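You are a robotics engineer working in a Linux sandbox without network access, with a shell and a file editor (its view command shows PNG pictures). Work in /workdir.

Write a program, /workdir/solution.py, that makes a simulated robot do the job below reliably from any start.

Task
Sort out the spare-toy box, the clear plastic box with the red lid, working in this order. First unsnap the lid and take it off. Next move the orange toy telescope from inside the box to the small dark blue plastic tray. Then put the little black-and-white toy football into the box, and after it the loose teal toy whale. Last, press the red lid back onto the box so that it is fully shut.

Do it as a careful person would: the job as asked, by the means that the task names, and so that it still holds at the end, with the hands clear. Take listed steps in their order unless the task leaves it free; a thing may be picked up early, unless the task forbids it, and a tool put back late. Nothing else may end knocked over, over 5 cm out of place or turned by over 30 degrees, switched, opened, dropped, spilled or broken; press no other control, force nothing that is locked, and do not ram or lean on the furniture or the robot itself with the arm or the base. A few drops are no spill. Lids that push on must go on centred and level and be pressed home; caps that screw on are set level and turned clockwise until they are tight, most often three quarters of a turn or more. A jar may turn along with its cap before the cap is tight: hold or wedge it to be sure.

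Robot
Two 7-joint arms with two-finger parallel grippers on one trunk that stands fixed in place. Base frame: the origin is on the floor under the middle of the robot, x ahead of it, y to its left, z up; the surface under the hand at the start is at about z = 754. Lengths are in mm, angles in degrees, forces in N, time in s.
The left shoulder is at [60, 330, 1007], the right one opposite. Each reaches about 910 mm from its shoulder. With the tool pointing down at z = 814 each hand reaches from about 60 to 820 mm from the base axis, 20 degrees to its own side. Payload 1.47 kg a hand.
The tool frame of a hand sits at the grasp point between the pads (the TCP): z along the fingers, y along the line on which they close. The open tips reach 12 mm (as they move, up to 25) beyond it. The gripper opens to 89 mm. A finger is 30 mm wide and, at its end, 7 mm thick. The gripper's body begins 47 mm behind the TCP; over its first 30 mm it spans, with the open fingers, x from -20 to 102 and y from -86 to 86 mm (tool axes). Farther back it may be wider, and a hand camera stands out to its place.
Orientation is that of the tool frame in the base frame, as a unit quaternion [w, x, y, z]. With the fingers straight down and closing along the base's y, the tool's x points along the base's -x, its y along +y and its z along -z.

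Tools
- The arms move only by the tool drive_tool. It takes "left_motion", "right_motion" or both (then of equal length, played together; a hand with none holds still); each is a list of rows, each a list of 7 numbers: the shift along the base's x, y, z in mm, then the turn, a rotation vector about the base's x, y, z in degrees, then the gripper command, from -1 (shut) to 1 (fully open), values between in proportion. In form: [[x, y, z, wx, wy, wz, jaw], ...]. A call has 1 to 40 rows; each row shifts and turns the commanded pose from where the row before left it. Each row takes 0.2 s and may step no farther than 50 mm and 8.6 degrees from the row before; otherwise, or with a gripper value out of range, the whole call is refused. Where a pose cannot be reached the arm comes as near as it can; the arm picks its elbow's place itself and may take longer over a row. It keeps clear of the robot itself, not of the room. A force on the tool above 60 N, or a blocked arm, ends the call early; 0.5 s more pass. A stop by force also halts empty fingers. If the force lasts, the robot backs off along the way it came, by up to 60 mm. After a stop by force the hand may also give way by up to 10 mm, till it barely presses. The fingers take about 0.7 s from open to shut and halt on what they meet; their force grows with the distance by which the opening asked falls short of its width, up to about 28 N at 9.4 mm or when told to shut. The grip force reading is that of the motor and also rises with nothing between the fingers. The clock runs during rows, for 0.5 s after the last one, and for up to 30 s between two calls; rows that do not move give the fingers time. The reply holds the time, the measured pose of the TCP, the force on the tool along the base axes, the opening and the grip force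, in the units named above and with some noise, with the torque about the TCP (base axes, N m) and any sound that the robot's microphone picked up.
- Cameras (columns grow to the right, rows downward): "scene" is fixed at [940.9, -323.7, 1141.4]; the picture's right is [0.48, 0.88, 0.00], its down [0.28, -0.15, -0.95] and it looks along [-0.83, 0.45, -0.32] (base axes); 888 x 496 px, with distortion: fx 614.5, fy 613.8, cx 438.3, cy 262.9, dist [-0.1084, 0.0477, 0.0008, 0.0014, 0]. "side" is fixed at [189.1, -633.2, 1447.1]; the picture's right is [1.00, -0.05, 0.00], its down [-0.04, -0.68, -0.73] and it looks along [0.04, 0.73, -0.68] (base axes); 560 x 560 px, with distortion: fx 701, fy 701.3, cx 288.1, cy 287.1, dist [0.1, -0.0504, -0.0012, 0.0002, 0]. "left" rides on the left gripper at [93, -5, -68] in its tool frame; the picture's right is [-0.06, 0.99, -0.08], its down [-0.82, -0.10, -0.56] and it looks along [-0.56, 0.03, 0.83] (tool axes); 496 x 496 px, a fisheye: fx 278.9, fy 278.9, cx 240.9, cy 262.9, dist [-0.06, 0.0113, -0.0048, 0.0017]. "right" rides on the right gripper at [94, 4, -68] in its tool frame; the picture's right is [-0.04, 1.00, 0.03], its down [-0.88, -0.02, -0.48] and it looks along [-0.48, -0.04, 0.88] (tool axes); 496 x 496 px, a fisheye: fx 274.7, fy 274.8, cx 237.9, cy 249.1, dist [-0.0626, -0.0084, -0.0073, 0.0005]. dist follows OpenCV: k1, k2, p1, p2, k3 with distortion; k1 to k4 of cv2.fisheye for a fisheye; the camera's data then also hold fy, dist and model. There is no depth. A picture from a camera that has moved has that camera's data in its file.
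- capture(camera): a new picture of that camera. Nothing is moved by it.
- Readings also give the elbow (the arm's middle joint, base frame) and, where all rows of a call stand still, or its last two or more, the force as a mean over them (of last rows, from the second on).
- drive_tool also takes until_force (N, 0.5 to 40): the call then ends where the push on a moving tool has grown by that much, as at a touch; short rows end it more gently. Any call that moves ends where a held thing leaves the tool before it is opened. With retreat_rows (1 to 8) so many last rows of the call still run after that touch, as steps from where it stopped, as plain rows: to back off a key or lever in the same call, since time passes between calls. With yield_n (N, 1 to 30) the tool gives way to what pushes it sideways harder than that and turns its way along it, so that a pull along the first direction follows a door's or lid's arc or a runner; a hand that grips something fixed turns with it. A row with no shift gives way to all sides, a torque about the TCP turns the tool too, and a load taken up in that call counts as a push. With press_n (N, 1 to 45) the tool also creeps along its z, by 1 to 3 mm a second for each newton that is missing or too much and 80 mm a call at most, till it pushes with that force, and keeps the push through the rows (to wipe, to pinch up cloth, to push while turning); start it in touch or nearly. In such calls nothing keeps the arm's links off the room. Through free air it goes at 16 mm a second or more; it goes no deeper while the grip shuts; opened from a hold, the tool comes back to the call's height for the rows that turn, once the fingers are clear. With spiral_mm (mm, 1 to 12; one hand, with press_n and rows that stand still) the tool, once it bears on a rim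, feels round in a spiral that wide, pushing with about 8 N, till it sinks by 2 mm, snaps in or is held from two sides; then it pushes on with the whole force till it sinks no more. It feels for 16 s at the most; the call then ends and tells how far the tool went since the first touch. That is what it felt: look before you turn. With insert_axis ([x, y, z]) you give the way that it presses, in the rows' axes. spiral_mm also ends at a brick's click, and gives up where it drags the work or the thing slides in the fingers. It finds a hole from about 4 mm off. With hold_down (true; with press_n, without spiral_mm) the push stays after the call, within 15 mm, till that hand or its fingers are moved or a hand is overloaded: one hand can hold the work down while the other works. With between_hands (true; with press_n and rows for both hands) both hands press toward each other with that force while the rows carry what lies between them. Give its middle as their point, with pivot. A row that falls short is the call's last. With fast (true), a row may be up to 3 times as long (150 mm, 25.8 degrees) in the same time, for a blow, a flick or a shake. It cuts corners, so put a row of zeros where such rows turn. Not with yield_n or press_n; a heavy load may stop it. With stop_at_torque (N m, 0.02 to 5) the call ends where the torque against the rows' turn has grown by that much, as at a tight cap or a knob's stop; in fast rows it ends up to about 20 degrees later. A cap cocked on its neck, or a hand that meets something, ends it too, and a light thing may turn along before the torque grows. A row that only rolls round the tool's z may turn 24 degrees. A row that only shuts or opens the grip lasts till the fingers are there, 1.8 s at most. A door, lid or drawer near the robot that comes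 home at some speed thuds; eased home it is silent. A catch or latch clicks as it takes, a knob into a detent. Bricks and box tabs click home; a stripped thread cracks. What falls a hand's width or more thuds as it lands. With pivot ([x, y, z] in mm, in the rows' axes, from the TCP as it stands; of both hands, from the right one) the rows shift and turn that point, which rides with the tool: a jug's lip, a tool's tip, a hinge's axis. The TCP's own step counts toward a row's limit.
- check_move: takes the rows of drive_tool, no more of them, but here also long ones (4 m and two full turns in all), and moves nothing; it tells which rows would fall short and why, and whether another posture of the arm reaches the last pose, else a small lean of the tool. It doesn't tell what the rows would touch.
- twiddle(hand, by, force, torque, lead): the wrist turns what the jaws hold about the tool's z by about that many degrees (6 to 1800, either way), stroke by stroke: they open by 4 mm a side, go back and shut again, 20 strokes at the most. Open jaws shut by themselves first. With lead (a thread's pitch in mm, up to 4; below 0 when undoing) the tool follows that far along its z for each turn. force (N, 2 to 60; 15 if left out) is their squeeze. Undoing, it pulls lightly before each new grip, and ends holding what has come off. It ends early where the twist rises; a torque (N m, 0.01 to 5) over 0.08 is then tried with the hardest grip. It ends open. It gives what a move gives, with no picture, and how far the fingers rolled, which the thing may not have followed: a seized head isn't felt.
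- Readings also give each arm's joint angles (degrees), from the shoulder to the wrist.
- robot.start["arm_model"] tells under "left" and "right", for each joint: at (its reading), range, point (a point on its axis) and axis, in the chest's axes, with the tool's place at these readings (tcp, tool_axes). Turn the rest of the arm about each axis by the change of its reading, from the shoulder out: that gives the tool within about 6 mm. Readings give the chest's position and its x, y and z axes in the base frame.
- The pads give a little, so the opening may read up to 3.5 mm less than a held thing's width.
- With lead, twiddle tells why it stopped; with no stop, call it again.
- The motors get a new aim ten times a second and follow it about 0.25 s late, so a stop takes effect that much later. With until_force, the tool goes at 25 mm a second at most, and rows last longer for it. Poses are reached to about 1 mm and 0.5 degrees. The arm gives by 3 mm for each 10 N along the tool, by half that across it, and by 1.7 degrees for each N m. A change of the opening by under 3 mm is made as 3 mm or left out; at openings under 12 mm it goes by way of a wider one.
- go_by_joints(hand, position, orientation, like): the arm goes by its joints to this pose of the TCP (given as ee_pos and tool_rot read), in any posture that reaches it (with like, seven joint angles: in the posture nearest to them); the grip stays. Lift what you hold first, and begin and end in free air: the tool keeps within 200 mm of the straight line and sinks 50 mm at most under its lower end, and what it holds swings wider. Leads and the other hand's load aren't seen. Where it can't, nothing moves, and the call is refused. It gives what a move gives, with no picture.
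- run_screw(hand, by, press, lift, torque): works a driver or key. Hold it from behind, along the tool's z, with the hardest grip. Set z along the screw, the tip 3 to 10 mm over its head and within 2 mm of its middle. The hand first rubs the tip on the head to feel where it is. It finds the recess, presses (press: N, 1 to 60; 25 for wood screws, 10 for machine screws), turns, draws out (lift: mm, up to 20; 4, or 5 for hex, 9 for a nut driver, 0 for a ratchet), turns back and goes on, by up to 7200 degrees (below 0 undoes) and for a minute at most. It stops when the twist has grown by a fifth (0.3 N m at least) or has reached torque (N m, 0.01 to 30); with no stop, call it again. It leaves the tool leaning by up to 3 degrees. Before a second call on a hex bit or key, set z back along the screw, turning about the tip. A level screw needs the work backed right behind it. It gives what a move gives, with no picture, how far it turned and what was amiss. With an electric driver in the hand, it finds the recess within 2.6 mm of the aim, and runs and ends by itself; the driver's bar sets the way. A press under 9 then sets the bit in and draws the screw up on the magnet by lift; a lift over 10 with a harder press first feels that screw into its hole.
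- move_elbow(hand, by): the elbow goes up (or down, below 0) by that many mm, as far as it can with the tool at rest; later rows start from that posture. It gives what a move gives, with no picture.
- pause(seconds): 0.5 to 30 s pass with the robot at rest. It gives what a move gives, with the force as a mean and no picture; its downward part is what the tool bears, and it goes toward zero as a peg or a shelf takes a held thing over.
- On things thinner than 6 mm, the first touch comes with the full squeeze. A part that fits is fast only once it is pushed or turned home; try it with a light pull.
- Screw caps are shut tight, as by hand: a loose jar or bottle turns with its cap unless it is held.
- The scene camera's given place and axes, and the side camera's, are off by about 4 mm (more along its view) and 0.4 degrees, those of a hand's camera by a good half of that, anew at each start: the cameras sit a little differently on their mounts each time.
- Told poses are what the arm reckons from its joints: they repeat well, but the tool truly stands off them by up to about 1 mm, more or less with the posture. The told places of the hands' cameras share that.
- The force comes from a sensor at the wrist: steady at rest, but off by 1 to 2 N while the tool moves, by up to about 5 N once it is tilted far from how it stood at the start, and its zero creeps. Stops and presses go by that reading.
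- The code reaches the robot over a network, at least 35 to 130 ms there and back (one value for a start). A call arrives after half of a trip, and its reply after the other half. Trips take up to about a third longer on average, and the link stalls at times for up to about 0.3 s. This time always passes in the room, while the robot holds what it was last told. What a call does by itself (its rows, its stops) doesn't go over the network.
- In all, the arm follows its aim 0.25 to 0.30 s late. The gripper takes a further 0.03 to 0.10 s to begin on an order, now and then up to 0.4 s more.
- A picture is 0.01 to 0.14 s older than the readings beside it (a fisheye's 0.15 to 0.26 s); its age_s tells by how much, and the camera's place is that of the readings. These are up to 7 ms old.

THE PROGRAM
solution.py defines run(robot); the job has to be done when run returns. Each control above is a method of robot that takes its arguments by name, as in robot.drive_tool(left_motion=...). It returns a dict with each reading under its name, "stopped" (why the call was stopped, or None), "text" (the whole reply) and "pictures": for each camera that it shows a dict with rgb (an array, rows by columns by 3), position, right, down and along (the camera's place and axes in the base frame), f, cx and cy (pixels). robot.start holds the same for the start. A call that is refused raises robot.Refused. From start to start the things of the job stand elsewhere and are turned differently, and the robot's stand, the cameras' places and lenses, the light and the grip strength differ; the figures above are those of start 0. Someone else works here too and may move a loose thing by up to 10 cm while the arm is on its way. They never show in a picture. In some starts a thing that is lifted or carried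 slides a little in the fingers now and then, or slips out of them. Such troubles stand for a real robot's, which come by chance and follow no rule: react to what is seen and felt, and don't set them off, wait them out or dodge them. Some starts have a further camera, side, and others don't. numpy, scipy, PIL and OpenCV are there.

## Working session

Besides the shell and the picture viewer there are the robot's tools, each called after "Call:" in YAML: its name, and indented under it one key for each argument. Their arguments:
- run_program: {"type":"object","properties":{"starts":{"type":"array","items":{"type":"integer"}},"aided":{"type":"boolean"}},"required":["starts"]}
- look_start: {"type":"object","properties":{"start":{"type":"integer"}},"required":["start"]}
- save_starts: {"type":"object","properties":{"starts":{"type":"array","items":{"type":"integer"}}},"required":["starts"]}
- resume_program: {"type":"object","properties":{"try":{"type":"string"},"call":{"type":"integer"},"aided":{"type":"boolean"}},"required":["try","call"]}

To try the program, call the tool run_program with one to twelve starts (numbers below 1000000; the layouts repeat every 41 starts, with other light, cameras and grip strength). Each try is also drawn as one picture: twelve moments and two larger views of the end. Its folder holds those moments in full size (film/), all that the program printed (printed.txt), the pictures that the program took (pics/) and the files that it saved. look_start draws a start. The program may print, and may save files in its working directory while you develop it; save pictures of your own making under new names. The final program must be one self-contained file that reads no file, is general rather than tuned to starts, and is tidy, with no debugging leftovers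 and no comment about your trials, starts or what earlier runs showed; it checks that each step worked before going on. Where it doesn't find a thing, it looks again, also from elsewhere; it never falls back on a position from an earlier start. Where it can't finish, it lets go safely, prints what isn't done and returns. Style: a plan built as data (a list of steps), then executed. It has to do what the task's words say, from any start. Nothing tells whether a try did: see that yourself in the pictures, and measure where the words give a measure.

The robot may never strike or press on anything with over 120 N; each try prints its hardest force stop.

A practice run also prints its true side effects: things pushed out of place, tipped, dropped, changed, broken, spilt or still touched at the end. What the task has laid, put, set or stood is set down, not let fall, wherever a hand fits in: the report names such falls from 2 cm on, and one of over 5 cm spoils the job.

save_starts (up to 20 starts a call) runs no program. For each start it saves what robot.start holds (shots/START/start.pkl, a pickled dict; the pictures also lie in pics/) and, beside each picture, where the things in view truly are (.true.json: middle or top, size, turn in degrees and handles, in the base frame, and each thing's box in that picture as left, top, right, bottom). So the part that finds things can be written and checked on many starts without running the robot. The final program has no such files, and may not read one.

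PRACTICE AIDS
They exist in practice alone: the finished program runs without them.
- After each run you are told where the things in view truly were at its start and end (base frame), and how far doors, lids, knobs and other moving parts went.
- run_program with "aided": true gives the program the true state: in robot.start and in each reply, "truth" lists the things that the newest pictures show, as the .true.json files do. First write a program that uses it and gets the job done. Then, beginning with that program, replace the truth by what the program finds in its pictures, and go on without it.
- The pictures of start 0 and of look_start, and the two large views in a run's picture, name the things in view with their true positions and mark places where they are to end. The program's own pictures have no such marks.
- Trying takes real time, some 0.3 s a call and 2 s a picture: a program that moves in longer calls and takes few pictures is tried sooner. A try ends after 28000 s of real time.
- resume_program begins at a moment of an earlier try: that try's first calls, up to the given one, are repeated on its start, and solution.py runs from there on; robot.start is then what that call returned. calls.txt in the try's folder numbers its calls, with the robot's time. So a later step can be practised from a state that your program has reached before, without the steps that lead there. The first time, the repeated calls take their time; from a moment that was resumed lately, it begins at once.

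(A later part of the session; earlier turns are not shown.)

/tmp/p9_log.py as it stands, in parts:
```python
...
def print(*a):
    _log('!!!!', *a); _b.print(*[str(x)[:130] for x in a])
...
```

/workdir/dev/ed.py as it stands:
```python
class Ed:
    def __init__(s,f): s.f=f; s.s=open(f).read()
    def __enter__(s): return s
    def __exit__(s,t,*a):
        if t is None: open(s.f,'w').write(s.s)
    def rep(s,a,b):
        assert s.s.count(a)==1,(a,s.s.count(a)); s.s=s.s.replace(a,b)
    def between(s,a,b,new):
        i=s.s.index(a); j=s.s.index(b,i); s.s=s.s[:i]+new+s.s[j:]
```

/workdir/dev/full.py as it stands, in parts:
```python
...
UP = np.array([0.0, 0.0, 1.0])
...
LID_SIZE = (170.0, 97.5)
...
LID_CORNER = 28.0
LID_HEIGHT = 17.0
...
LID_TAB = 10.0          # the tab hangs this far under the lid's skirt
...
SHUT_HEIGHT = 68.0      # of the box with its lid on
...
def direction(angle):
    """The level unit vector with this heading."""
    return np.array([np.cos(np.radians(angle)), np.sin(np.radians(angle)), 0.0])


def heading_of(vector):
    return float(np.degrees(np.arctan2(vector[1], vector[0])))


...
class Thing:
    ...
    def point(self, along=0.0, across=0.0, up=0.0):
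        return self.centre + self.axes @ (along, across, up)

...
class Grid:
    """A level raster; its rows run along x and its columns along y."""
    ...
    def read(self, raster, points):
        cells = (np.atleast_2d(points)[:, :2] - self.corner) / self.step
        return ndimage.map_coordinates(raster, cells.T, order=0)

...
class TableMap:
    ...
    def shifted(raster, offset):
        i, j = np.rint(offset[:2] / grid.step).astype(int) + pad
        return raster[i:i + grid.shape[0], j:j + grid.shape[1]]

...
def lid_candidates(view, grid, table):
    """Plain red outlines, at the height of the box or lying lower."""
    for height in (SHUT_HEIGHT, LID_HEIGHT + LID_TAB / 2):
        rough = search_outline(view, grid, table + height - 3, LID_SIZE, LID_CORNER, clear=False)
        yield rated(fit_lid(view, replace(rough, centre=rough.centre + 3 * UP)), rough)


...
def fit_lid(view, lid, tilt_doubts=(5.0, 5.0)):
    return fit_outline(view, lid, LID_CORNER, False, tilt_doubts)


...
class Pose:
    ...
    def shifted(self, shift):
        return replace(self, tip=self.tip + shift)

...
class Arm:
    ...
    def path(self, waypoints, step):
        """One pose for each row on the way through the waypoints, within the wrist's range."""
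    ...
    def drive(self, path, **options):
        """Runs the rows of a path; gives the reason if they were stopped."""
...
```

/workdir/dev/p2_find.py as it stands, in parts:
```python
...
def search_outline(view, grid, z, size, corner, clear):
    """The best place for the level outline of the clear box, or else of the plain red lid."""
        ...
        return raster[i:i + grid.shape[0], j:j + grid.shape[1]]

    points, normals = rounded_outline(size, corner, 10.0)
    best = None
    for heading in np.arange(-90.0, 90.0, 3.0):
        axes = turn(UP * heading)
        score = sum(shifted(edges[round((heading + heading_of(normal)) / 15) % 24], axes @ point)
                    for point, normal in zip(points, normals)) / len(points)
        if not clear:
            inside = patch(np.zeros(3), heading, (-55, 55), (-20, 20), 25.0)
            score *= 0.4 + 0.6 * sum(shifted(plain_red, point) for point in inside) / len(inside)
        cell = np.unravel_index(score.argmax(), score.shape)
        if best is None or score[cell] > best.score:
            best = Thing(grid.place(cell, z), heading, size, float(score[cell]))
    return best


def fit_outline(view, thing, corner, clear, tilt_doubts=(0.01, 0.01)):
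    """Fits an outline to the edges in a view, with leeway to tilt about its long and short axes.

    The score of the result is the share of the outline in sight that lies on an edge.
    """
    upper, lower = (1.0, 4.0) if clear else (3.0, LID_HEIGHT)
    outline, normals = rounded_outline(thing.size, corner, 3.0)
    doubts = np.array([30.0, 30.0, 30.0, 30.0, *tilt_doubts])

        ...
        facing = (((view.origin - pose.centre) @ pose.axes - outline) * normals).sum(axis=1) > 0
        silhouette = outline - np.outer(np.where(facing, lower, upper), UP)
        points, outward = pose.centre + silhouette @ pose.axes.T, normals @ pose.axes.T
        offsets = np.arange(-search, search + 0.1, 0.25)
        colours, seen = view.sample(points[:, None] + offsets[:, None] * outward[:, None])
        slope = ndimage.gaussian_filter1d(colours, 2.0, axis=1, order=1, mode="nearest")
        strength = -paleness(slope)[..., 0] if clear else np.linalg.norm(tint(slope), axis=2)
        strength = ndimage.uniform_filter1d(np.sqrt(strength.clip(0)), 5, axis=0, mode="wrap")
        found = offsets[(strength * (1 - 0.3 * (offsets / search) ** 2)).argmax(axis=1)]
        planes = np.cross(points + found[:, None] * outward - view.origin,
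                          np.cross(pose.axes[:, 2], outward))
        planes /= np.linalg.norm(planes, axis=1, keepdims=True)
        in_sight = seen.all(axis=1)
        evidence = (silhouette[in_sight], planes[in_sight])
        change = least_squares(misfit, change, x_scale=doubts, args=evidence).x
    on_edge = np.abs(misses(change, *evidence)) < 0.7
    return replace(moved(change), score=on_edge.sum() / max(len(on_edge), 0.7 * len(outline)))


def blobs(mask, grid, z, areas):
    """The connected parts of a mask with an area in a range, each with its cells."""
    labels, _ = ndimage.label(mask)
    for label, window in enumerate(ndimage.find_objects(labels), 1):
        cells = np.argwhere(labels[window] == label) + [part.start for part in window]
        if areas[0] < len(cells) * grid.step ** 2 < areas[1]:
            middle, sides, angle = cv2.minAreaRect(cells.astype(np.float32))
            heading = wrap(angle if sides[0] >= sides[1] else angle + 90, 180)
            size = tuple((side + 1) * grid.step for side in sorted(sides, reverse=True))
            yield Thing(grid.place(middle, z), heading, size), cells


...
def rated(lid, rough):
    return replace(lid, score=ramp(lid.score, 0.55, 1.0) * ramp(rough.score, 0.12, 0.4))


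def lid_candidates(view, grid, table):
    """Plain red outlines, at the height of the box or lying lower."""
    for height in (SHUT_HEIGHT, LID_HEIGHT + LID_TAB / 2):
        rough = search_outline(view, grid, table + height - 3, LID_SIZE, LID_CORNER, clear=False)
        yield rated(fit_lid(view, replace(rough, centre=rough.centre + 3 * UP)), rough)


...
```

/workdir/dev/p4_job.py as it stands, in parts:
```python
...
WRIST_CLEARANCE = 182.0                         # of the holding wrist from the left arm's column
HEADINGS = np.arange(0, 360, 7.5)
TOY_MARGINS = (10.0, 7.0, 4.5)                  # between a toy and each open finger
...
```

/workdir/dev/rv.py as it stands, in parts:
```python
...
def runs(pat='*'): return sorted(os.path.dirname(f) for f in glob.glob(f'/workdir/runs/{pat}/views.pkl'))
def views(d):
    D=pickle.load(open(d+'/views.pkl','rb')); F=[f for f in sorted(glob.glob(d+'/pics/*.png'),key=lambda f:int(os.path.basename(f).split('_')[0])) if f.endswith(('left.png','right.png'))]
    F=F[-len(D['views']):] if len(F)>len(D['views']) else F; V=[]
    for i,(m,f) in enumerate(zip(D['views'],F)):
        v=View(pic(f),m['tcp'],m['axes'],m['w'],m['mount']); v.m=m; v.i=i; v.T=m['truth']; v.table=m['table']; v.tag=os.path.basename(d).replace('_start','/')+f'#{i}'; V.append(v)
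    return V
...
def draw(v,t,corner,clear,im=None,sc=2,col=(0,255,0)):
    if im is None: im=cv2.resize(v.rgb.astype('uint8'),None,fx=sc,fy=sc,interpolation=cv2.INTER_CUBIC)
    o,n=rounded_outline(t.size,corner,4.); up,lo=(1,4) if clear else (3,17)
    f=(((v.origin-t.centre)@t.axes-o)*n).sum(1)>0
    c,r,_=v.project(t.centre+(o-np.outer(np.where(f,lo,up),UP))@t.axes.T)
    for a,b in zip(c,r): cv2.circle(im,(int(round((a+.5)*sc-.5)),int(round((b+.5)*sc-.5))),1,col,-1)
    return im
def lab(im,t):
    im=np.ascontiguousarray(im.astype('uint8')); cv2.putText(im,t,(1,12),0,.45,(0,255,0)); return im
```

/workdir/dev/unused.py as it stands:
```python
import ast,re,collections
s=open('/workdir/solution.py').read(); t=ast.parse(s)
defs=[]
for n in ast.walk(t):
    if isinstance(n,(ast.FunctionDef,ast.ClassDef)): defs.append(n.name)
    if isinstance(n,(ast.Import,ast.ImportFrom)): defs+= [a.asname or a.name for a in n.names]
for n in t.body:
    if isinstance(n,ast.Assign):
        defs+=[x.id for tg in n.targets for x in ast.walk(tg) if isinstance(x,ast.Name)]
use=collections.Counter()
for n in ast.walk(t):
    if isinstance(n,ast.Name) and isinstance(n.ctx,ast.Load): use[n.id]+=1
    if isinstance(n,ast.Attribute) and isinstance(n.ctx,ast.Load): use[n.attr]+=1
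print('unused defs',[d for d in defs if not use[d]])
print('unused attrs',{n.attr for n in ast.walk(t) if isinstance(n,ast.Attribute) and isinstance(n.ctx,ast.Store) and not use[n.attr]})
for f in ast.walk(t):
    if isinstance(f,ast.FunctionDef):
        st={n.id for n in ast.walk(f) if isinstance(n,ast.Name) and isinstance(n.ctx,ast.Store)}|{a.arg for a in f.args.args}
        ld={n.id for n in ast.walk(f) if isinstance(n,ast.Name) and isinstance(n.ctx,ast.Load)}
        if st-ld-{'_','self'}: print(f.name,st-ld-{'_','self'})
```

```bash
cd /workdir/dev && sed -n 421,800p p4_job.py; cat l2.py; cat rv.py; cat p9_log.py
```

```text
    def lift_lid(self):
        """Lifts the pinched lid past the box's flared rim till its tab is clear, and levels it."""
        start = self.left.aim
        if start.tip[2] < self.table + BOX_HEIGHT - 15:
            away = heading_of(self.things["lid"].centre - self.things["box"].centre)
            start = start.shifted(10 * direction(away))
        level = max(self.table + SHUT_HEIGHT + 26, start.tip[2])
        self.left.move(start.raised_to(min(start.tip[2] + 15, level)),
                       Pose(at_height(start.tip, level), start.heading), step=12.0)

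    def set_lid_aside(self):
        self.lift_lid()
        box, lid = self.things["box"], pinched_lid(self.left.aim, self.pinch_spot)
        lid.heading = box.heading
        lid.centre = at_height(self.free_place("lid", lid, box.point(0, 135)), lid.centre[2])
        self.left.move(rim_pose(lid, -LID_RECESS, self.pinch_spot), step=25.0)
        lid.centre[2] = self.table + LID_HEIGHT + LID_TAB
        self.things["lid"] = lid
        self.left.touch_down(lid.centre[2] - LID_RECESS, beyond=14.0)
        self.release(self.left)

    def shut_box(self):
        if not (self.attempt and self.lid_is_seated()):
            self.put_on_lid()
        self.return_box()
        self.press_lid()

    def put_on_lid(self):
        if not self.lies_aside(self.things["lid"]):
            self.take_off_lid()
        box = self.locate(self.left, "box", self.overview, PINCH_OPENING)
        seat = Thing(at_height(box.centre, self.table + SHUT_HEIGHT + 1), box.heading, LID_SIZE)
        self.pinch(self.locate_lid())
        self.lift_lid()
        self.left.move(rim_pose(seat, 23), step=35.0)
        self.hook_lid(seat)
        self.things["lid"] = pinched_lid(self.left.aim)
        self.release(self.left)
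        if not self.lid_is_seated():
            raise Setback("the lid does not sit on the box")

    def hook_lid(self, seat):
        """Hooks the lid's pinched side over the box, which lines the two up, and swings it down."""
        hand = self.left.pose
        lid = pinched_lid(replace(hand, tilt=hand.tilt + LID_DROOP * direction(seat.heading)))
        seen = fit_lid(self.left.look(), lid, (0.01, 5.0))
        if seen.score < 0.55:
            raise Setback("the lid has shifted in the fingers")
        lid = replace(lid, centre=lid.point((seen.centre - lid.centre) @ lid.axes[:, 0]),
                      tilt=seen.tilt)
        hinge = seat.point(0, BOX_SIZE[1] / 2, -LID_HEIGHT)

        def stage(lean, *offset):
            swing = turn(-lean * seat.axes[:, 0])
            centre = hinge + swing @ (seat.centre - hinge) + seat.axes @ offset
            carry = swing @ seat.axes @ lid.axes.T
            return Pose.of_tool(centre + carry @ (hand.tcp - lid.centre), carry @ hand.axes)

        self.left.move(stage(8, -3, 6, 24), step=10.0)
        self.left.move(stage(8, -3, 6, 10), stage(8, 0, 6, 8.5), stage(8, 0, 6, 5),
                       stage(8, 0, -3, 5), step=1.8, until_force=4)
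        closing = [stage(lean, 0, lean / 8 - 4, 3 + lean / 4) for lean in range(7, -1, -1)]
        sinking = [stage(0, 0, -4, up) for up in range(2, -7, -1)]
        if not self.left.feel(closing + sinking, 3.0):
            raise Setback("the lid missed the box")
        if self.left.pose.tip[2] > stage(0, 0, 0, 4.5).tip[2]:
            raise Setback("the lid caught on the rim of the box")

    def lid_is_seated(self):
        lid = self.locate_lid()
        return (abs(lid.centre[2] - self.table - SHUT_HEIGHT) < 10
                and np.linalg.norm(lid.tilt) < 4 and abs(self.touch_lid()) < 3)

    def touch_lid(self, along=0.0):
        """Puts the shut fingers on the lid; gives how far over its shut height it stands."""
        lid = self.things["lid"]
        spot = at_height(lid.point(along), self.table + SHUT_HEIGHT - LID_RECESS)
        if np.linalg.norm(self.left.aim.tip - spot) > 5:
            self.travel(self.left, Pose(spot + 22 * UP, lid.heading + 180), 0)
            self.left.touch_down(spot[2] + 1)
        return self.left.pose.tip[2] - spot[2]

    def return_box(self):
        """Slides the box back, if it had to be moved far to be held and its place is free."""
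        home, lid = self.box_home, self.things["lid"]
        far = level_distance(lid.centre, home.centre) > 28 or abs(lid.heading - home.heading) > 18
        still_there = level_distance(lid.centre, self.box_held_at.centre) < 30
        footprint = patch(home.centre, home.heading, (-75, 75), (-38, 38))
        if far and still_there and not self.crowding(footprint, ["tray"], 0):
            self.things["box"] = replace(lid, size=BOX_SIZE)
            self.pinch(replace(lid, tilt=np.zeros(3)))
            self.slide_box(home)
            self.release(self.left)
            self.locate_lid()

    def press_lid(self):
        """Presses the lid till it is heard to snap home."""
        for along, force in ((0, 40), (-30, 45), (30, 45), (0, 45)):
            if abs(self.touch_lid(along)) > 3:
                raise Setback("the lid does not sit level")
            self.left.drive([self.left.aim] * 10, press_n=force)
            self.left.drive(self.left.path([self.left.aim.shifted(45 * UP)], 8.0))
            self.listen()
            if self.lid_shut:
                return
        raise Setback("the lid did not snap home")

    # ---- the toys

    def move_toy(self, name, container):
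        if name == "telescope" and not self.attempt:
            box = self.things["box"]
            self.things[name] = replace(box, heading=box.heading + 90)
        for sought in (name, container):
            if sought not in self.things:
                self.search(self.right, sought)
        ends = self.things[name].centre, self.things[container].centre
        reaches = [max(map(arm.radius, ends)) for arm in (self.left, self.right)]
        arm = self.right if reaches[1] < max(reaches[0], UPRIGHT_REACH) else self.left
        self.locate_toy(arm, name)
        if not self.lies_in(name, container):
            self.put(arm, name, container, overhang=self.pick(arm, name))
        self.locate_container(arm, container)
        self.spot(name, [self.view], self.things[container].centre, 130)
        if not self.lies_in(name, container):
            raise Setback(f"the {name} is not in the {container}")

    def locate_toy(self, arm, name):
        def viewpoint(toy):
            return self.peering_pose(arm, toy, self.plan_grip(arm, name)[0].heading)

        toy = self.locate(arm, name, viewpoint, 40.0)
        for container in CONTAINERS:
            if container in self.things and self.things[container].gap(toy.centre) < 80:
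                self.spot(container, [self.view], toy.centre, 180)

    def plan_grip(self, arm, name):
        """The pose and the opening that suit a toy best, have room, and have not failed before."""
        toy = self.things[name]
        options = []
        for (rank, grip), askew in itertools.product(enumerate(GRIPS[name]), HEADINGS):
            pose = Pose(toy.point(grip.along), toy.heading + grip.angle + askew)
            repeats = sum(closeness(level_distance(pose.tip, failed.tip), 0, 8)
                          * closeness(wrap(pose.heading - failed.heading, 180), 0, 15)
                          for failed in self.failed_grips)
            cost = (2 * rank + (wrap(askew, 180) / grip.slack) ** 2 + 8 * repeats
                    + self.awkwardness(arm, pose))
            for margin in TOY_MARGINS:
                opening = grip.width + 2 * margin
                tight = max(9 - self.finger_room(pose, opening, name), 0) ** 2 / 6
                options.append((cost + tight + (TOY_MARGINS[0] - margin) ** 2 / 10, pose, opening))
        return min(options, key=lambda option: option[0])[1:]

    def finger_room(self, pose, opening, toy_name):
        """The least gap between the open fingers and the things round a toy."""
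        room = np.inf
        for name, thing in self.things.items():
            back = opening / 2 + (KNUCKLE_THICKNESS if name == "box" else FINGER_THICKNESS)
            half = FINGER_WIDTH / 2
            gaps = thing.gap(patch(pose.tip, pose.heading, (-half, half), (-back, back)))
            if name in CONTAINERS and self.lies_in(toy_name, name):
                room = min(room, -gaps.max() - 4)
            elif name != toy_name:
                room = min(room, gaps.min())
        return room

    def pick(self, arm, name):
        """Lifts a toy; gives how far its middle stands out ahead of the fingers."""
        floor = self.table + FLOOR_HEIGHT * any(self.lies_in(name, c) for c in CONTAINERS)
        grip, opening = self.plan_grip(arm, name)
        above = arm.over(at_height(grip.tip, self.table + BOX_HEIGHT + 12), grip.heading)
        arm.move(above, opening=opening)
        if arm.touch_down(floor) > 6:
            self.failed_grips.append(grip)
            arm.move(above, step=20.0)
            raise Setback(f"the fingers did not get down beside the {name}")
        arm.move(arm.aim.shifted((TIP_REACH - finger_reach(arm.opening)) * UP))
        if arm.set_jaws(0) < EMPTY_OPENING:
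            self.failed_grips.append(grip)
            self.release(arm)
            raise Setback(f"the fingers missed the {name}")
        self.held[arm] = name
        arm.move(arm.aim.raised_to(self.table + TRAVEL_HEIGHT), step=15.0)
        return (self.things[name].centre - grip.tip) @ direction(grip.heading)

    def put(self, arm, name, container, overhang):
        """Sets a toy down beside the others; it touches early if it has sagged in the fingers."""
        for sag in (7, 12, 16):
            place = self.locate_container(arm, container)
            inmates = [toy for toy in TOYS if toy != name and toy in self.things
                       and self.lies_in(toy, container)]
            for toy in inmates:
                self.spot(toy, [self.view], place.centre, 90)
            play = min(30, 40 - arm.opening / 2) if container == "box" else 0
            spot = min(place.point(-play), place.point(play),
                       key=lambda spot: self.crowding(spot[None], inmates, 60))
            heading = self.heading_in(arm, container)
            tip = at_height(spot - overhang * direction(heading), self.table + BOX_HEIGHT + 12)
            arm.move(arm.over(tip, heading))
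            if arm.touch_down(self.table + FLOOR_HEIGHT + 1.5) < sag:
                self.things[name] = replace(self.things[name], centre=spot)
                self.release(arm)
                return
            arm.move(arm.aim.raised_to(self.table + TRAVEL_HEIGHT), step=15.0)
        raise Setback(f"there is no room for the {name} in the {container}")

    def set_toy_aside(self, arm, name):
        toy = self.things[name]
        toy.centre = self.free_place(name, replace(toy, size=(70.0, 70.0)), toy.centre)
        heading = self.best_heading(arm, toy.centre, 0.0, 300.0)
        self.travel(arm, arm.over(at_height(toy.centre, self.table + TRAVEL_HEIGHT), heading))
        arm.touch_down(self.table + 1.5)
        self.release(arm)


# -------------------------------------------------------------------------------------- plan

@dataclass(frozen=True)
class Step:
    title: str
    action: Callable
    arguments: tuple = ()
    attempts: int = 6


PLAN = [
    Step("look over the table", Job.survey, attempts=2),
    Step("unsnap the lid and take it off", Job.take_off_lid, attempts=10),
    Step("move the telescope to the tray", Job.move_toy, ("telescope", "tray")),
    Step("put the football into the box", Job.move_toy, ("football", "box")),
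    Step("put the whale into the box", Job.move_toy, ("whale", "box")),
    Step("press the lid back onto the box", Job.shut_box, attempts=12),
]
FINISH = Step("take the hands clear", Job.withdraw, attempts=3)


def run(robot):
    job = Job(robot)
    undone = list(itertools.dropwhile(job.perform, PLAN))
    if not job.perform(FINISH):
        undone.append(FINISH)
    for step in undone:
        print(f"Not done: {step.title}")
from rv import *
from multiprocessing import Pool
def job(a):
    d,i=a; v=views(d)[i]; T=v.T.get('lid')
    if T is None: return None
    sv='survey' in v.m['who'] or 'search' in v.m['who']
    g=Grid(*WORKSPACE,2.) if sv else Grid(T['c']+(3,-5,0),215,2.)
    t0=time.process_time(); C=lid_candidates(v,g,v.table); dt=time.process_time()-t0
    m=getmap(d)
    for th in C:
        reach=th.size[0]/2+40; gr=patch(th.centre,0.,(-reach,reach),(-reach,reach)); gr=gr[th.gap(gr)>20]
        th.score*=(1-m.clutter_share(gr))*ramp(m.bare_share(gr),.1,.4)
    k=int(np.argmax([c.score for c in C])); b=C[k]
    e=b.point(up=-8.5)-T['c']
    return f"{v.tag} {v.m['who'][:10]} n{len(C)} k{k} s{b.score:.2f} lvl{max(c.score for c in C[:2]):.2f} e{e} tilt{np.linalg.norm(b.tilt):.0f}/{T.get('tilt')} {dt:.1f}s"
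if __name__=='__main__':
    A=[(d,v.i) for d in runs(sys.argv[1]) for v in views(d) if 'locate_lid' in v.m['who']]
    with Pool(4) as p: R=[r for r in p.map(job,A) if r]
    print(len(R)); print('\n'.join(r for r in R if ' n2 ' not in r or float(r.split(' s')[1][:4])<0.93))
from common import *
import common,sys,os
exec(open('/workdir/dev/p1_head.py').read()+open('/workdir/dev/p2_find.py').read()+open('/workdir/dev/p3_arm.py').read()+open('/workdir/dev/p4_job.py').read())
np.set_printoptions(precision=1,suppress=True,linewidth=200)
NAMES = {'lid': 'lid', 'box': 'spare toy box', 'tray': 'toy tray', 'telescope': 'toy telescope', 'football': 'toy football', 'whale': 'toy whale'}
def runs(pat='*'): return sorted(os.path.dirname(f) for f in glob.glob(f'/workdir/runs/{pat}/views.pkl'))
def views(d):
    D=pickle.load(open(d+'/views.pkl','rb')); F=[f for f in sorted(glob.glob(d+'/pics/*.png'),key=lambda f:int(os.path.basename(f).split('_')[0])) if f.endswith(('left.png','right.png'))]
    F=F[-len(D['views']):] if len(F)>len(D['views']) else F; V=[]
    for i,(m,f) in enumerate(zip(D['views'],F)):
        v=View(pic(f),m['tcp'],m['axes'],m['w'],m['mount']); v.m=m; v.i=i; v.T=m['truth']; v.table=m['table']; v.tag=os.path.basename(d).replace('_start','/')+f'#{i}'; V.append(v)
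    return V
def getmap(d):
    D=pickle.load(open(d+'/views.pkl','rb')); m=TableMap.__new__(TableMap); m.grid=Grid(*WORKSPACE,2.)
    for k,v in D['map'].items(): setattr(m,k,np.unpackbits(v)[:np.prod(m.grid.shape)].reshape(m.grid.shape)>0)
    return m
def draw(v,t,corner,clear,im=None,sc=2,col=(0,255,0)):
    if im is None: im=cv2.resize(v.rgb.astype('uint8'),None,fx=sc,fy=sc,interpolation=cv2.INTER_CUBIC)
    o,n=rounded_outline(t.size,corner,4.); up,lo=(1,4) if clear else (3,17)
    f=(((v.origin-t.centre)@t.axes-o)*n).sum(1)>0
    c,r,_=v.project(t.centre+(o-np.outer(np.where(f,lo,up),UP))@t.axes.T)
    for a,b in zip(c,r): cv2.circle(im,(int(round((a+.5)*sc-.5)),int(round((b+.5)*sc-.5))),1,col,-1)
    return im
def lab(im,t):
    im=np.ascontiguousarray(im.astype('uint8')); cv2.putText(im,t,(1,12),0,.45,(0,255,0)); return im


# ==== development logging ====
import builtins as _b, pickle as _pk, traceback as _tb, sys as _sys
np.set_printoptions(precision=1, suppress=True, linewidth=250)
_T = {}; _V = []; _N = [0]
_NAMES = {'lid': 'lid', 'box': 'spare toy box', 'tray': 'toy tray', 'telescope': 'toy telescope', 'football': 'toy football', 'whale': 'toy whale'}
def _log(*a):
    with open('log.txt', 'a') as f: _b.print(*a, file=f)
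def print(*a):
    _log('!!!!', *a); _b.print(*[str(x)[:130] for x in a])
def _who():
    f = _sys._getframe(); o = []
    while f:
        if f.f_code.co_name in vars(Job) and f.f_code.co_name != 'perform': o.append(f.f_code.co_name)
        f = f.f_back
    return '<'.join(o[:2])
_take = Arm.take_in
def _take_in(s, r):
    _take(s, r); _N[0] += 1
    tr = r.get('truth') or []
    if isinstance(tr, dict): tr = tr.get('things', [])
    for t in tr:
        if t['name'] in _NAMES.values():
            t = dict(t); t['c'] = np.array(t.get('centre', t.get('top')), float); o = _T.get(t['name'])
            if o is None or np.linalg.norm(o['c'] - t['c']) > 2.5 or abs(o.get('tilt', 0) - t.get('tilt', 0)) > 1.5 and t['name'] == 'lid':
                _log('      TRUTH', t['name'], t['c'], t['yaw'], t.get('tilt'), t.get('foot_top_z'))
            _T[t['name']] = t
    if not r.get('pictures'):
        ex = [l[:110] for l in r['text'].split('\n') if not l.startswith(('left_', 'right_', 'chest', 'time_s', 'left joints', 'right joints', 'stopped in')) and l]
        st = r['stopped'] or ''
        _log(_N[0], r['time_s'], _who(), s.side[0].upper(), s.pose.tip, f'h{s.pose.heading:.0f} F', s.reading('contact_force'), f'w{s.opening} q', np.rint(s.reading('joint angles')).astype(int), 'TOUCH' if 'force on the tool changed' in st else st[:90], *ex)
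Arm.take_in = _take_in
_look = Arm.look
def _look2(s):
    v = _look(s); v.n = _N[0]
    _V.append(dict(n=_N[0], who=_who(), side=s.side, tcp=v.tcp, axes=v.tool_axes, w=s.opening, mount=s.mount.copy(), table=_J[0].table, truth=dict(_T), things=_pk.loads(_pk.dumps({k: vars(t) for k, t in _J[0].things.items()}))))
    _log(_N[0], 'LOOK #%d' % (len(_V) - 1), s.side)
    return v
Arm.look = _look2
def _err(name, t):
    o = f'{name} {t.centre} h{t.heading:.1f} tilt{t.tilt[:2]} s{t.score:.2f}'
    T = _T.get(_NAMES[name])
    if T: o += f" ERR {t.centre[:2] - T['c'][:2]} {wrap(t.heading - T['yaw'], 180):.1f}"
    return o
_spot = Job.spot
def _spot2(s, name, *a):
    t = _spot(s, name, *a); _log('      spot', _err(name, t) if t else name + ' NONE'); return t
Job.spot = _spot2
_fit = fit_lid
def fit_lid(view, lid, *a):
    t = _fit(view, lid, *a)
    if a: _log('      fit', _err('lid', t), 'moved', t.centre - lid.centre)
    return t
_J = []
_perform = Job.perform
def _perform2(s, step):
    _J[:] = [s]; _log('==== ', step.title)
    try: return _perform(s, step)
    except Exception: _log(_tb.format_exc()); raise
    finally:
        _log('     table', round(s.table, 1), 'mounts', s.left.mount, s.right.mount)
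        _pk.dump(dict(views=_V, map=s.map and {k: np.packbits(v) for k, v in vars(s.map).items() if k != 'grid'}), open('views.pkl', 'wb'))
Job.perform = _perform2
```

```bash
cd /workdir/dev && python3 - <<'E'
from ed import Ed
with Ed('p4_job.py') as e:
    e.rep('''            self.left.drive([self.left.aim] * 10, press_n=force)
            self.left.drive(self.left.path([self.left.aim.shifted(45 * UP)], 8.0))
''','''            start = self.left.aim
            brace = PRESS_DRIFT * direction(heading_of(self.left.shoulder - start.tip))
            self.left.drive([start.shifted(min(row / 4, 1) * brace) for row in range(1, 11)],
                            press_n=force)
            way_up = [self.left.aim.shifted(up * UP - brace) for up in (12, 45)]
            self.left.drive(self.left.path(way_up, 8.0))
''')
    e.rep('''HEADINGS = np''','''PRESS_DRIFT = 7.0                               # a pressing hand strays outward as its arm gives
HEADINGS = np''')
E
cat > g1.py <<'E'
from rv import *
d='/workdir/runs/030_start41'
V=views(d)
ims=[]
for i in (20,21,22,23):
    v=V[i]; T=v.T['lid']; print(v.tag,v.m['who'],T['c'],T['yaw'],T.get('tilt'),v.table)
    g=Grid(T['c']+(3,-5,0),215,2.)
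    C=list(lid_candidates(v,g,v.table))
    for c in C: print('   ',c.centre,round(c.heading,1),c.tilt,round(c.score,2))
    b=max(C,key=lambda c:c.score)
    ims.append(lab(draw(v,b,LID_CORNER,False),v.tag)[100:800,50:950])
cv2.imwrite('/workdir/dev/g1.png',np.vstack([np.hstack(ims[:2]),np.hstack(ims[2:])])[...,::-1])
E
python3 g1.py; grep -n -A3 "LOOK #2[0-4]" /workdir/runs/030_start41/log.txt | cut -c1-170
```

```text
030/41#20 hook_lid<put_on_lid [359. 161. 840.] -168.0 2 755.224480789486
    [358.3 156.6 840.6] 11.8 [17.5  3.1  0. ] 0.3
    [384.  128.9 777.6] -78.4 [-1.4  1.6  0. ] 0.28
030/41#21 locate<locate_lid [361. 156. 815.] -168.0 0 755.224480789486
    [359.7 152.1 826. ] 11.3 [7.9 1.3 0. ] 0.56
    [357.9 169.  782. ] 12.2 [-12.3  -0.2   0. ] 0.33
030/41#22 locate<locate_lid [361. 156. 815.] -168.0 0 755.224480789486
    [359.7 155.1 822.9] 11.3 [-0.6 -0.5  0. ] 0.7
    [357.6 170.4 781.9] 12.4 [-12.2   0.2   0. ] 0.36
165:95 LOOK #20 left
166-      fit lid [357.7 158.6 849.3] h11.9 tilt[2.2 0.6] s0.91 ERR [-1.3 -2.4] -0.1 moved [-0.1 -1.2  0.4]
167-      TRUTH lid [355. 167. 845.] -168.0 9 [829.0, 861.0]
168-96 191.8 hook_lid<put_on_lid L [344.9 208.2 843.9] h-168 F [-0.2  0.9 -0.3] w12.1 q [ 10 -28   9 162  19  42  16] 
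--
179:102 LOOK #21 left
180-      spot lid [359.7 152.1 826. ] h11.3 tilt[8.2 1.4] s0.55 ERR [-1.3 -3.9] -0.7
181-!!!! press the lid back onto the box: the lid does not sit on the box
182-103 205.0 travel<locate L [310.6 141.6 905.8] h-169 F [0.1 0.7 0.2] w23.2 q [ 13 -31  22 150  13  60  37] 
183:104 LOOK #22 left
184-      spot lid [359.7 155.  822.9] h11.3 tilt[-0.6 -0.5] s0.74 ERR [-1.3 -1. ] -0.7
185-105 208.2 travel<touch_lid L [359.4 155.8 841. ] h-169 F [-0.6  0.4  0.1] w0.0 q [  8 -16  22 150   8  45  35] 
186-106 211.1 touch_lid<lid_is_seated L [360.1 155.1 819.5] h-169 F [-0.3  0.7  0.9] w0.0 q [  8 -12  23 152   8  40  36] TOUCHTraceback (most recent call last):
  File "/workdir/dev/g1.py", line 6, in <module>
    v=V[i]; T=v.T['lid']; print(v.tag,v.m['who'],T['c'],T['yaw'],T.get('tilt'),v.table)
      ~^^^
IndexError: list index out of range
```

View /workdir/dev/g1.png

```text
The path /workdir/dev/g1.png does not exist. Please provide a valid path.
```

```bash
cd /workdir/dev && sed -i 's/(20,21,22,23)/(5,18,21,22)/' g1.py && python3 g1.py
```

```text
030/41#5 locate<locate_lid [359. 164. 814.] -166.0 0 754.8873937913264
    [358.1 160.1 823.7] 13.3 [6.7 1.4 0. ] 0.58
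    [355.9 176.2 780.8] 14.3 [-11.8  -0.    0. ] 0.39
030/41#18 locate<locate_lid [325. 294. 768.] -167.0 3 755.224480789486
    [349.3 352.4 823.7] -84.9 [-3.8  6.2  0. ] 0.02
    [325.3 292.3 775.7] 12.6 [-0.7  3.3  0. ] 0.8
030/41#21 locate<locate_lid [361. 156. 815.] -168.0 0 755.224480789486
    [359.7 152.1 826. ] 11.3 [7.9 1.3 0. ] 0.56
    [357.9 169.  782. ] 12.2 [-12.3  -0.2   0. ] 0.33
030/41#22 locate<locate_lid [361. 156. 815.] -168.0 0 755.224480789486
    [359.7 155.1 822.9] 11.3 [-0.6 -0.5  0. ] 0.7
    [357.6 170.4 781.9] 12.4 [-12.2   0.2   0. ] 0.36
```

View /workdir/dev/g1.png

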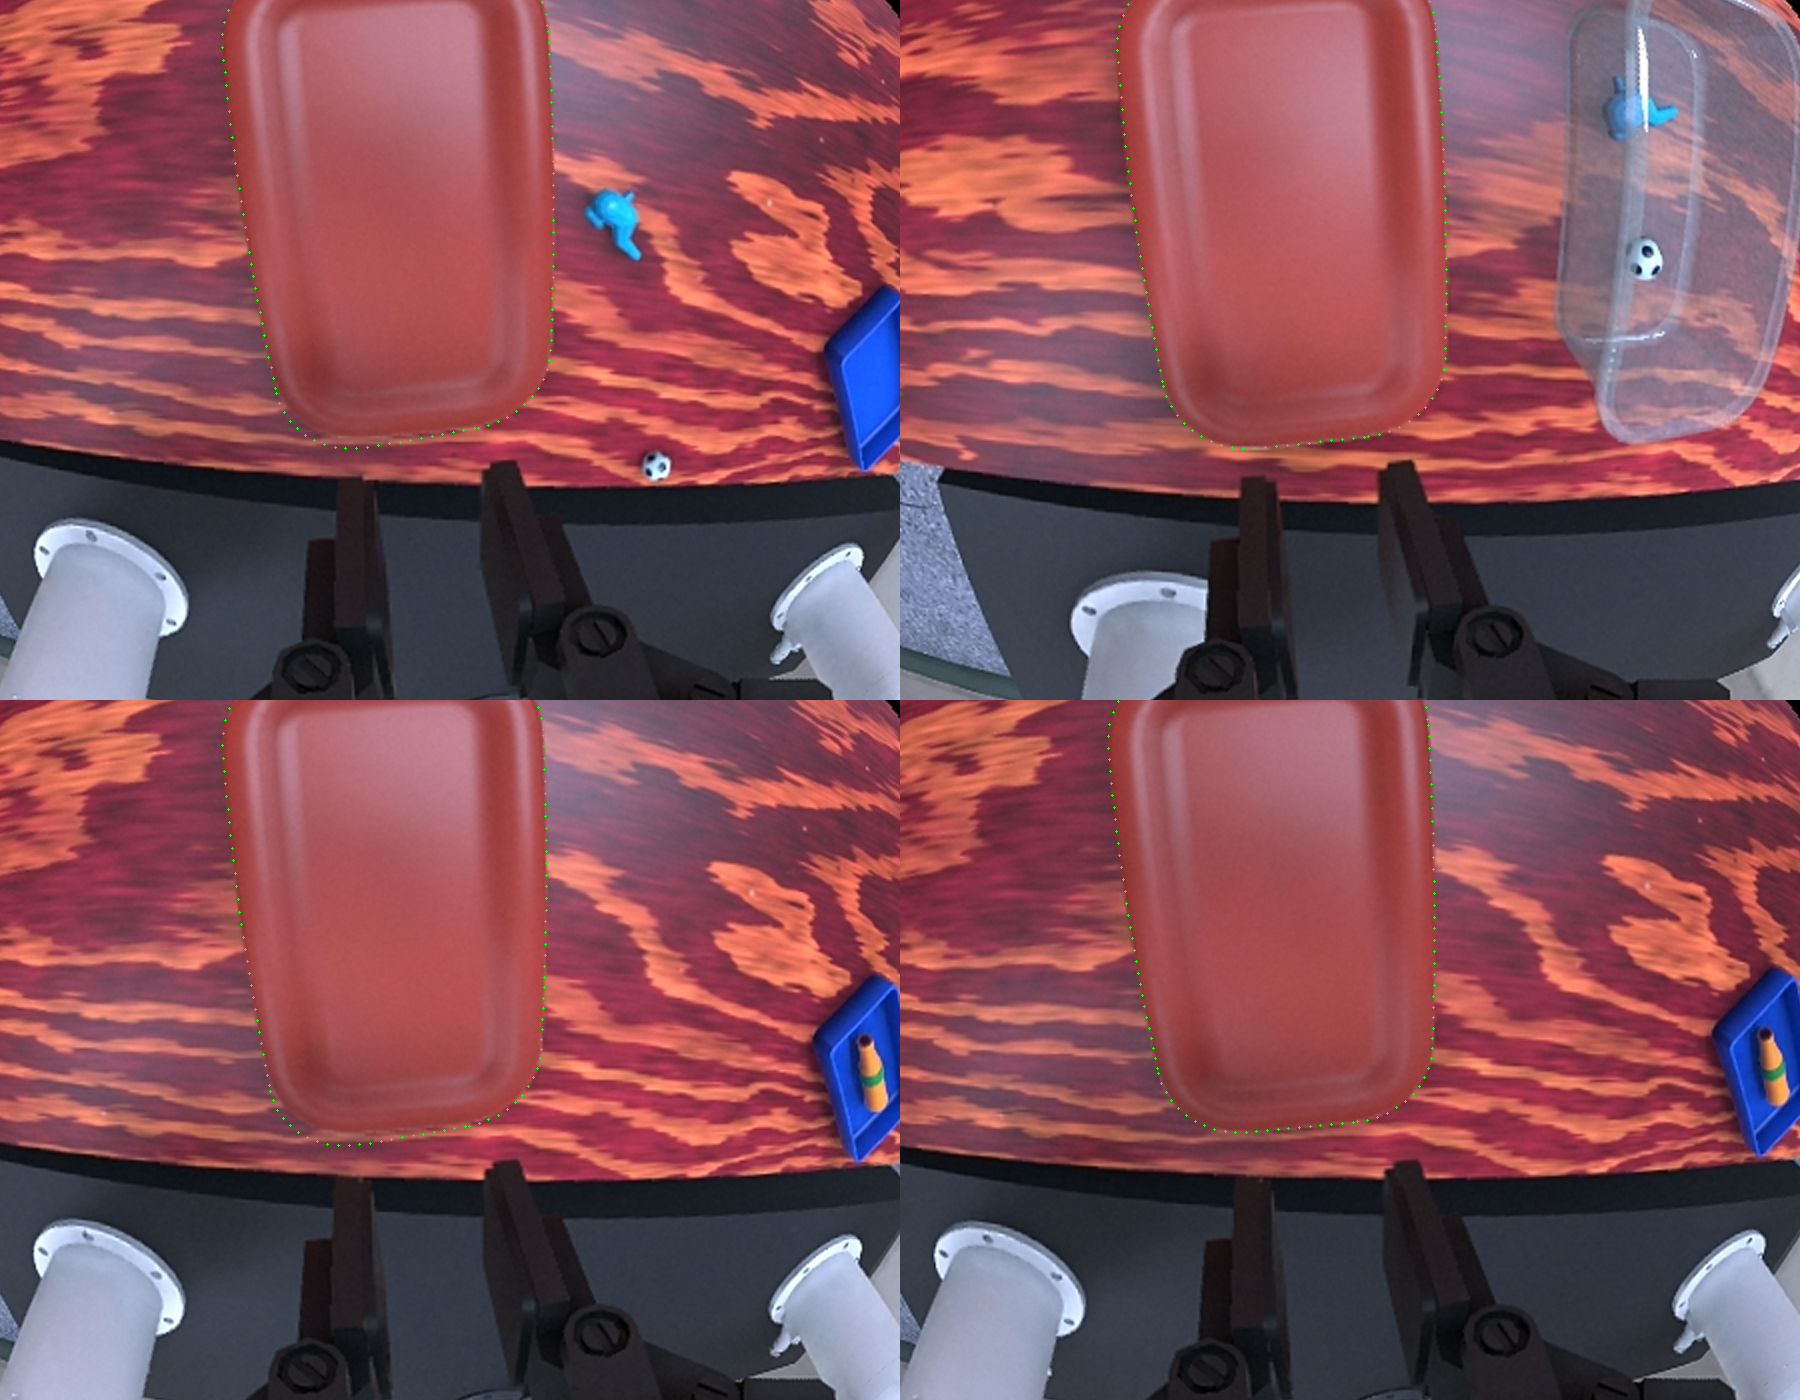

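```bash
cd /workdir/dev && nproc && cat > g2.py <<'E'
from rv import *
import rv,inspect
from multiprocessing import Pool
src=open('p2_find.py').read(); a=src.index('def fit_outline'); b=src.index('def blobs'); base=src[a:b]
old='''        found = offsets[(strength * (1 - 0.3 * (offsets / search) ** 2)).argmax(axis=1)]
'''
def variant(lam,lag):
    return base.replace(old,f'''        if not clear:
            passed = np.maximum.accumulate(strength, axis=1)
            strength -= {lam} * np.pad(passed, ((0, 0), ({lag}, 0)), mode="edge")[:, :-{lag}]
'''+old)
VAR={'old':base,'l.5/6':variant(.5,6),'l.7/6':variant(.7,6),'l.5/8':variant(.5,8),'l.8/8':variant(.8,8),'l1/8':variant(1,8)}
FN={}
for k,s in VAR.items():
    ns=dict(vars(rv)); exec(s,ns); FN[k]=ns['fit_outline']
def job(d):
    out=[]
    for v in views(d):
        T=v.T.get('lid')
        if T is None or 'locate_lid' not in v.m['who'] or T.get('tilt',0)>8: continue
        g=Grid(T['c']+(3,-5,0),40,2.); g=Grid(T['c']+(3,-5,0),125,2.)
        h=SHUT_HEIGHT if T['c'][2]>v.table+40 else LID_HEIGHT+LID_TAB/2
        r=search_outline(v,g,v.table+h-3,LID_SIZE,LID_CORNER,False)
        row=[]
        for k,f in FN.items():
            t=f(v,replace(r,centre=r.centre+3*UP),LID_CORNER,False,(5.,5.))
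            e=t.point(up=-8.5)-T['c']
            row.append([*e,np.linalg.norm(t.tilt)-T.get('tilt',0),t.score])
        out.append((v.tag,np.array(row)))
    return out
if __name__=='__main__':
    D=[d for p in ('018*','019*','022*','029*','030*') for d in runs(p)]
    with Pool(4) as p: R=sum(p.map(job,D),[])
    A=np.array([r for _,r in R]); print(A.shape)
    np.set_printoptions(precision=2)
    for i,k in enumerate(FN):
        a=A[:,i]; print(k,'mean',a.mean(0),'sd',a.std(0),'maxabs',np.abs(a).max(0)[:4],'score pct',np.percentile(a[:,4],(0,2,10,50)))
    for t,r in R:
        if r[:,4].min()<.88 or np.abs(r[:,3]).max()>3: print(t,'tilt',r[:,3],'s',r[:,4])
E
time python3 g2.py
```

```text
2
(223, 6, 5)
old mean [-0.54 -0.39  0.37  0.44  0.99] sd [0.79 0.63 1.33 0.77 0.02] maxabs [9.14 2.95 4.   8.04] score pct [0.79 0.94 0.99 1.  ]
l.5/6 mean [-0.49 -0.45 -1.06  0.46  1.  ] sd [0.6  0.64 1.46 1.14 0.02] maxabs [ 4.58  2.86  6.17 13.46] score pct [0.82 0.97 0.99 1.  ]
l.7/6 mean [-0.51 -0.5  -1.47  0.48  0.99] sd [0.87 0.64 1.4  0.69 0.02] maxabs [10.69  2.81  5.95  6.9 ] score pct [0.76 0.94 0.98 1.  ]
l.5/8 mean [-0.49 -0.49 -0.54  0.4   0.99] sd [0.59 0.62 1.45 1.1  0.02] maxabs [ 4.26  2.72  6.37 13.14] score pct [0.85 0.95 0.98 1.  ]
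l.8/8 mean [-0.48 -0.55 -0.82  0.53  0.99] sd [0.61 0.63 1.47 1.1  0.03] maxabs [ 4.37  2.85  6.2  13.09] score pct [0.81 0.9  0.96 1.  ]
l1/8 mean [-0.5  -0.56 -0.97  0.51  0.98] sd [0.88 0.63 1.4  0.63 0.04] maxabs [10.68  2.65  5.46  7.03] score pct [0.71 0.87 0.95 0.99]
022/13#20 tilt [0.17 0.43 0.66 0.29 0.2  0.17] s [1.   0.98 0.93 0.96 0.89 0.87]
022/26#20 tilt [ 0.03 -0.1   0.06 -0.32 -0.06  0.02] s [1.   0.96 0.93 0.92 0.91 0.87]
022/52#20 tilt [0.49 1.18 1.76 1.08 1.81 2.08] s [1.   1.   0.98 0.99 0.93 0.86]
029/73#21 tilt [0.56 0.6  0.57 0.63 1.05 1.24] s [0.98 1.   0.99 0.96 0.88 0.85]
030/41#5 tilt [6.87 5.77 5.93 5.47 5.83 0.68] s [0.89 0.88 0.88 0.87 0.85 0.98]
030/41#21 tilt [8.04 8.87 6.9  7.67 7.04 7.03] s [0.84 0.82 0.82 0.86 0.81 0.79]
030/46#18 tilt [ 1.26 13.46  2.09 13.14 13.09 -0.33] s [0.79 0.83 0.76 0.85 0.84 0.71]
real	0m53.791s
user	1m42.413s
sys	0m2.849s
```

```bash
cd /workdir/dev && cat > g3.py <<'E'
from rv import *
import rv,inspect
from multiprocessing import Pool
def f0(v,r): return fit_lid(v,r)
def f1(v,r): return max((fit_lid(v,replace(r,centre=r.point(s))) for s in (0,-6,6)),key=lambda t:t.score)
def f2(v,r): return max((fit_lid(v,replace(r,centre=r.point(s,0,u))) for s,u in ((0,0),(-5,-5),(5,-5))),key=lambda t:t.score)
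def f3(v,r): return fit_lid(v,fit_lid(v,r,(.01,.01)))
def f4(v,r): return max((fit_lid(v,replace(r,centre=r.point(0,0,u))) for u in (0,-8)),key=lambda t:t.score)
def f5(v,r): return max((fit_lid(v,replace(r,centre=r.point(*s))) for s in ((0,0),(-6,0),(6,0),(0,6),(0,-6))),key=lambda t:t.score)
FN=dict(f0=f0,f1=f1,f2=f2,f3=f3,f4=f4,f5=f5)
def job(d):
    out=[]
    for v in views(d):
        T=v.T.get('lid')
        if T is None or 'locate_lid' not in v.m['who'] or T.get('tilt',0)>8: continue
        g=Grid(T['c']+(3,-5,0),125,2.)
        h=SHUT_HEIGHT if T['c'][2]>v.table+40 else LID_HEIGHT+LID_TAB/2
        r=search_outline(v,g,v.table+h-3,LID_SIZE,LID_CORNER,False)
        row=[]
        for k,f in FN.items():
            t=f(v,replace(r,centre=r.centre+3*UP))
            e=t.point(up=-8.5)-T['c']
            row.append([*e,np.linalg.norm(t.tilt)-T.get('tilt',0),t.score])
        out.append((v.tag+str(r.centre-T['c']),np.array(row)))
    return out
if __name__=='__main__':
    D=[d for p in ('018*','019*','022*','029*','030*') for d in runs(p)]
    with Pool(2) as p: R=sum(p.map(job,D),[])
    A=np.array([r for _,r in R]); print(A.shape)
    np.set_printoptions(precision=2)
    for i,k in enumerate(FN):
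        a=A[:,i]; print(k,'mean',a.mean(0),'sd',a.std(0),'maxabs',np.abs(a).max(0)[:4],'score pct',np.percentile(a[:,4],(0,2,10,50)))
    for t,r in R:
        if r[:,4].min()<.95 or np.abs(r[:,3]).max()>2: print(t,'tilt',r[:,3],'s',r[:,4])
E
time python3 g3.py
```

```text
(223, 6, 5)
f0 mean [-0.54 -0.39  0.37  0.44  0.99] sd [0.79 0.63 1.33 0.77 0.02] maxabs [9.14 2.95 4.   8.04] score pct [0.79 0.94 0.99 1.  ]
f1 mean [-0.5  -0.39  0.36  0.43  1.  ] sd [0.54 0.62 1.33 0.71 0.01] maxabs [1.84 2.79 4.   7.73] score pct [0.87 0.95 0.99 1.  ]
f2 mean [-0.5  -0.38  0.34  0.37  1.  ] sd [0.53 0.59 1.32 0.38 0.01] maxabs [1.84 2.18 4.   2.84] score pct [0.92 0.96 0.99 1.  ]
f3 mean [-0.51 -0.39  0.38  0.47  1.  ] sd [0.57 0.62 1.46 1.19 0.01] maxabs [ 3.5   2.67  9.68 16.61] score pct [0.89 0.94 0.99 1.  ]
f4 mean [-0.55 -0.39  0.37  0.42  1.  ] sd [0.85 0.63 1.33 0.73 0.02] maxabs [10.3   2.82  4.    8.26] score pct [0.81 0.95 0.99 1.  ]
f5 mean [-0.5  -0.39  0.36  0.43  1.  ] sd [0.54 0.62 1.33 0.71 0.01] maxabs [1.84 2.79 4.   7.73] score pct [0.87 0.96 0.99 1.  ]
018/21#20[-4.  -2.   6.5] tilt [0.36 0.36 0.28 0.32 0.36 0.36] s [0.95 0.95 0.96 0.95 0.95 0.95]
018/9#5[2.  0.  3.6] tilt [2.68 2.68 2.64 2.48 2.68 2.51] s [0.97 0.97 0.97 0.96 0.97 0.97]
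018/9#23[0.  2.  5.6] tilt [1.72 1.72 1.72 2.14 1.72 2.26] s [0.96 0.96 0.96 0.96 0.96 0.97]
019/0#5[0.  0.  3.6] tilt [2.84 1.14 2.84 2.7  1.16 1.14] s [0.92 0.95 0.92 0.92 0.95 0.95]
030/41#5[-4.  -2.   5.9] tilt [6.87 5.91 1.24 5.31 6.04 5.91] s [0.89 0.9  0.95 0.89 0.89 0.9 ]
030/41#21[-4.  -2.   5.2] tilt [8.04 7.73 1.09 1.27 8.26 7.73] s [0.84 0.87 0.93 0.92 0.87 0.87]
030/41#22[-4.  -2.   5.2] tilt [0.79 0.79 0.79 0.65 0.79 0.79] s [0.94 0.94 0.94 0.94 0.94 0.94]
030/46#18[-12.    2.    6.9] tilt [ 1.26  0.29  0.34 16.61 -0.89  0.29] s [0.79 0.98 0.98 0.91 0.81 0.98]
real	1m24.910s
user	2m31.967s
sys	0m2.043s
```

```bash
cd /workdir/dev && python3 - <<'E'
from ed import Ed
with Ed('p2_find.py') as e:
    e.rep('''    """Plain red outlines, at the height of the box or lying lower."""
''','''    """Plain red outlines, at the height of the box or lying lower.

    Each is fitted from several first guesses, since a stripe of the table can pass for an edge.
    """
''')
    e.rep('''        yield rated(fit_lid(view, replace(rough, centre=rough.centre + 3 * UP)), rough)
''','''        fits = [fit_lid(view, replace(rough, centre=rough.point(along, 0, up)))
                for along, up in ((0, 3), (-5, -2), (5, -2))]
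        yield rated(max(fits, key=lambda lid: lid.score), rough)
''')
E
./mk clean && python3 unused.py; awk 'length>100' p[1-4]*.py; ./mk; python3 -c "
print([(n,n%41) for n in range(100,140)])"
```

```text
1413 full.py
unused defs ['run', '__init__', '__init__', '__init__', '__init__', '__init__']
unused attrs set()
1413 full.py
[(100, 18), (101, 19), (102, 20), (103, 21), (104, 22), (105, 23), (106, 24), (107, 25), (108, 26), (109, 27), (110, 28), (111, 29), (112, 30), (113, 31), (114, 32), (115, 33), (116, 34), (117, 35), (118, 36), (119, 37), (120, 38), (121, 39), (122, 40), (123, 0), (124, 1), (125, 2), (126, 3), (127, 4), (128, 5), (129, 6), (130, 7), (131, 8), (132, 9), (133, 10), (134, 11), (135, 12), (136, 13), (137, 14), (138, 15), (139, 16)]
```

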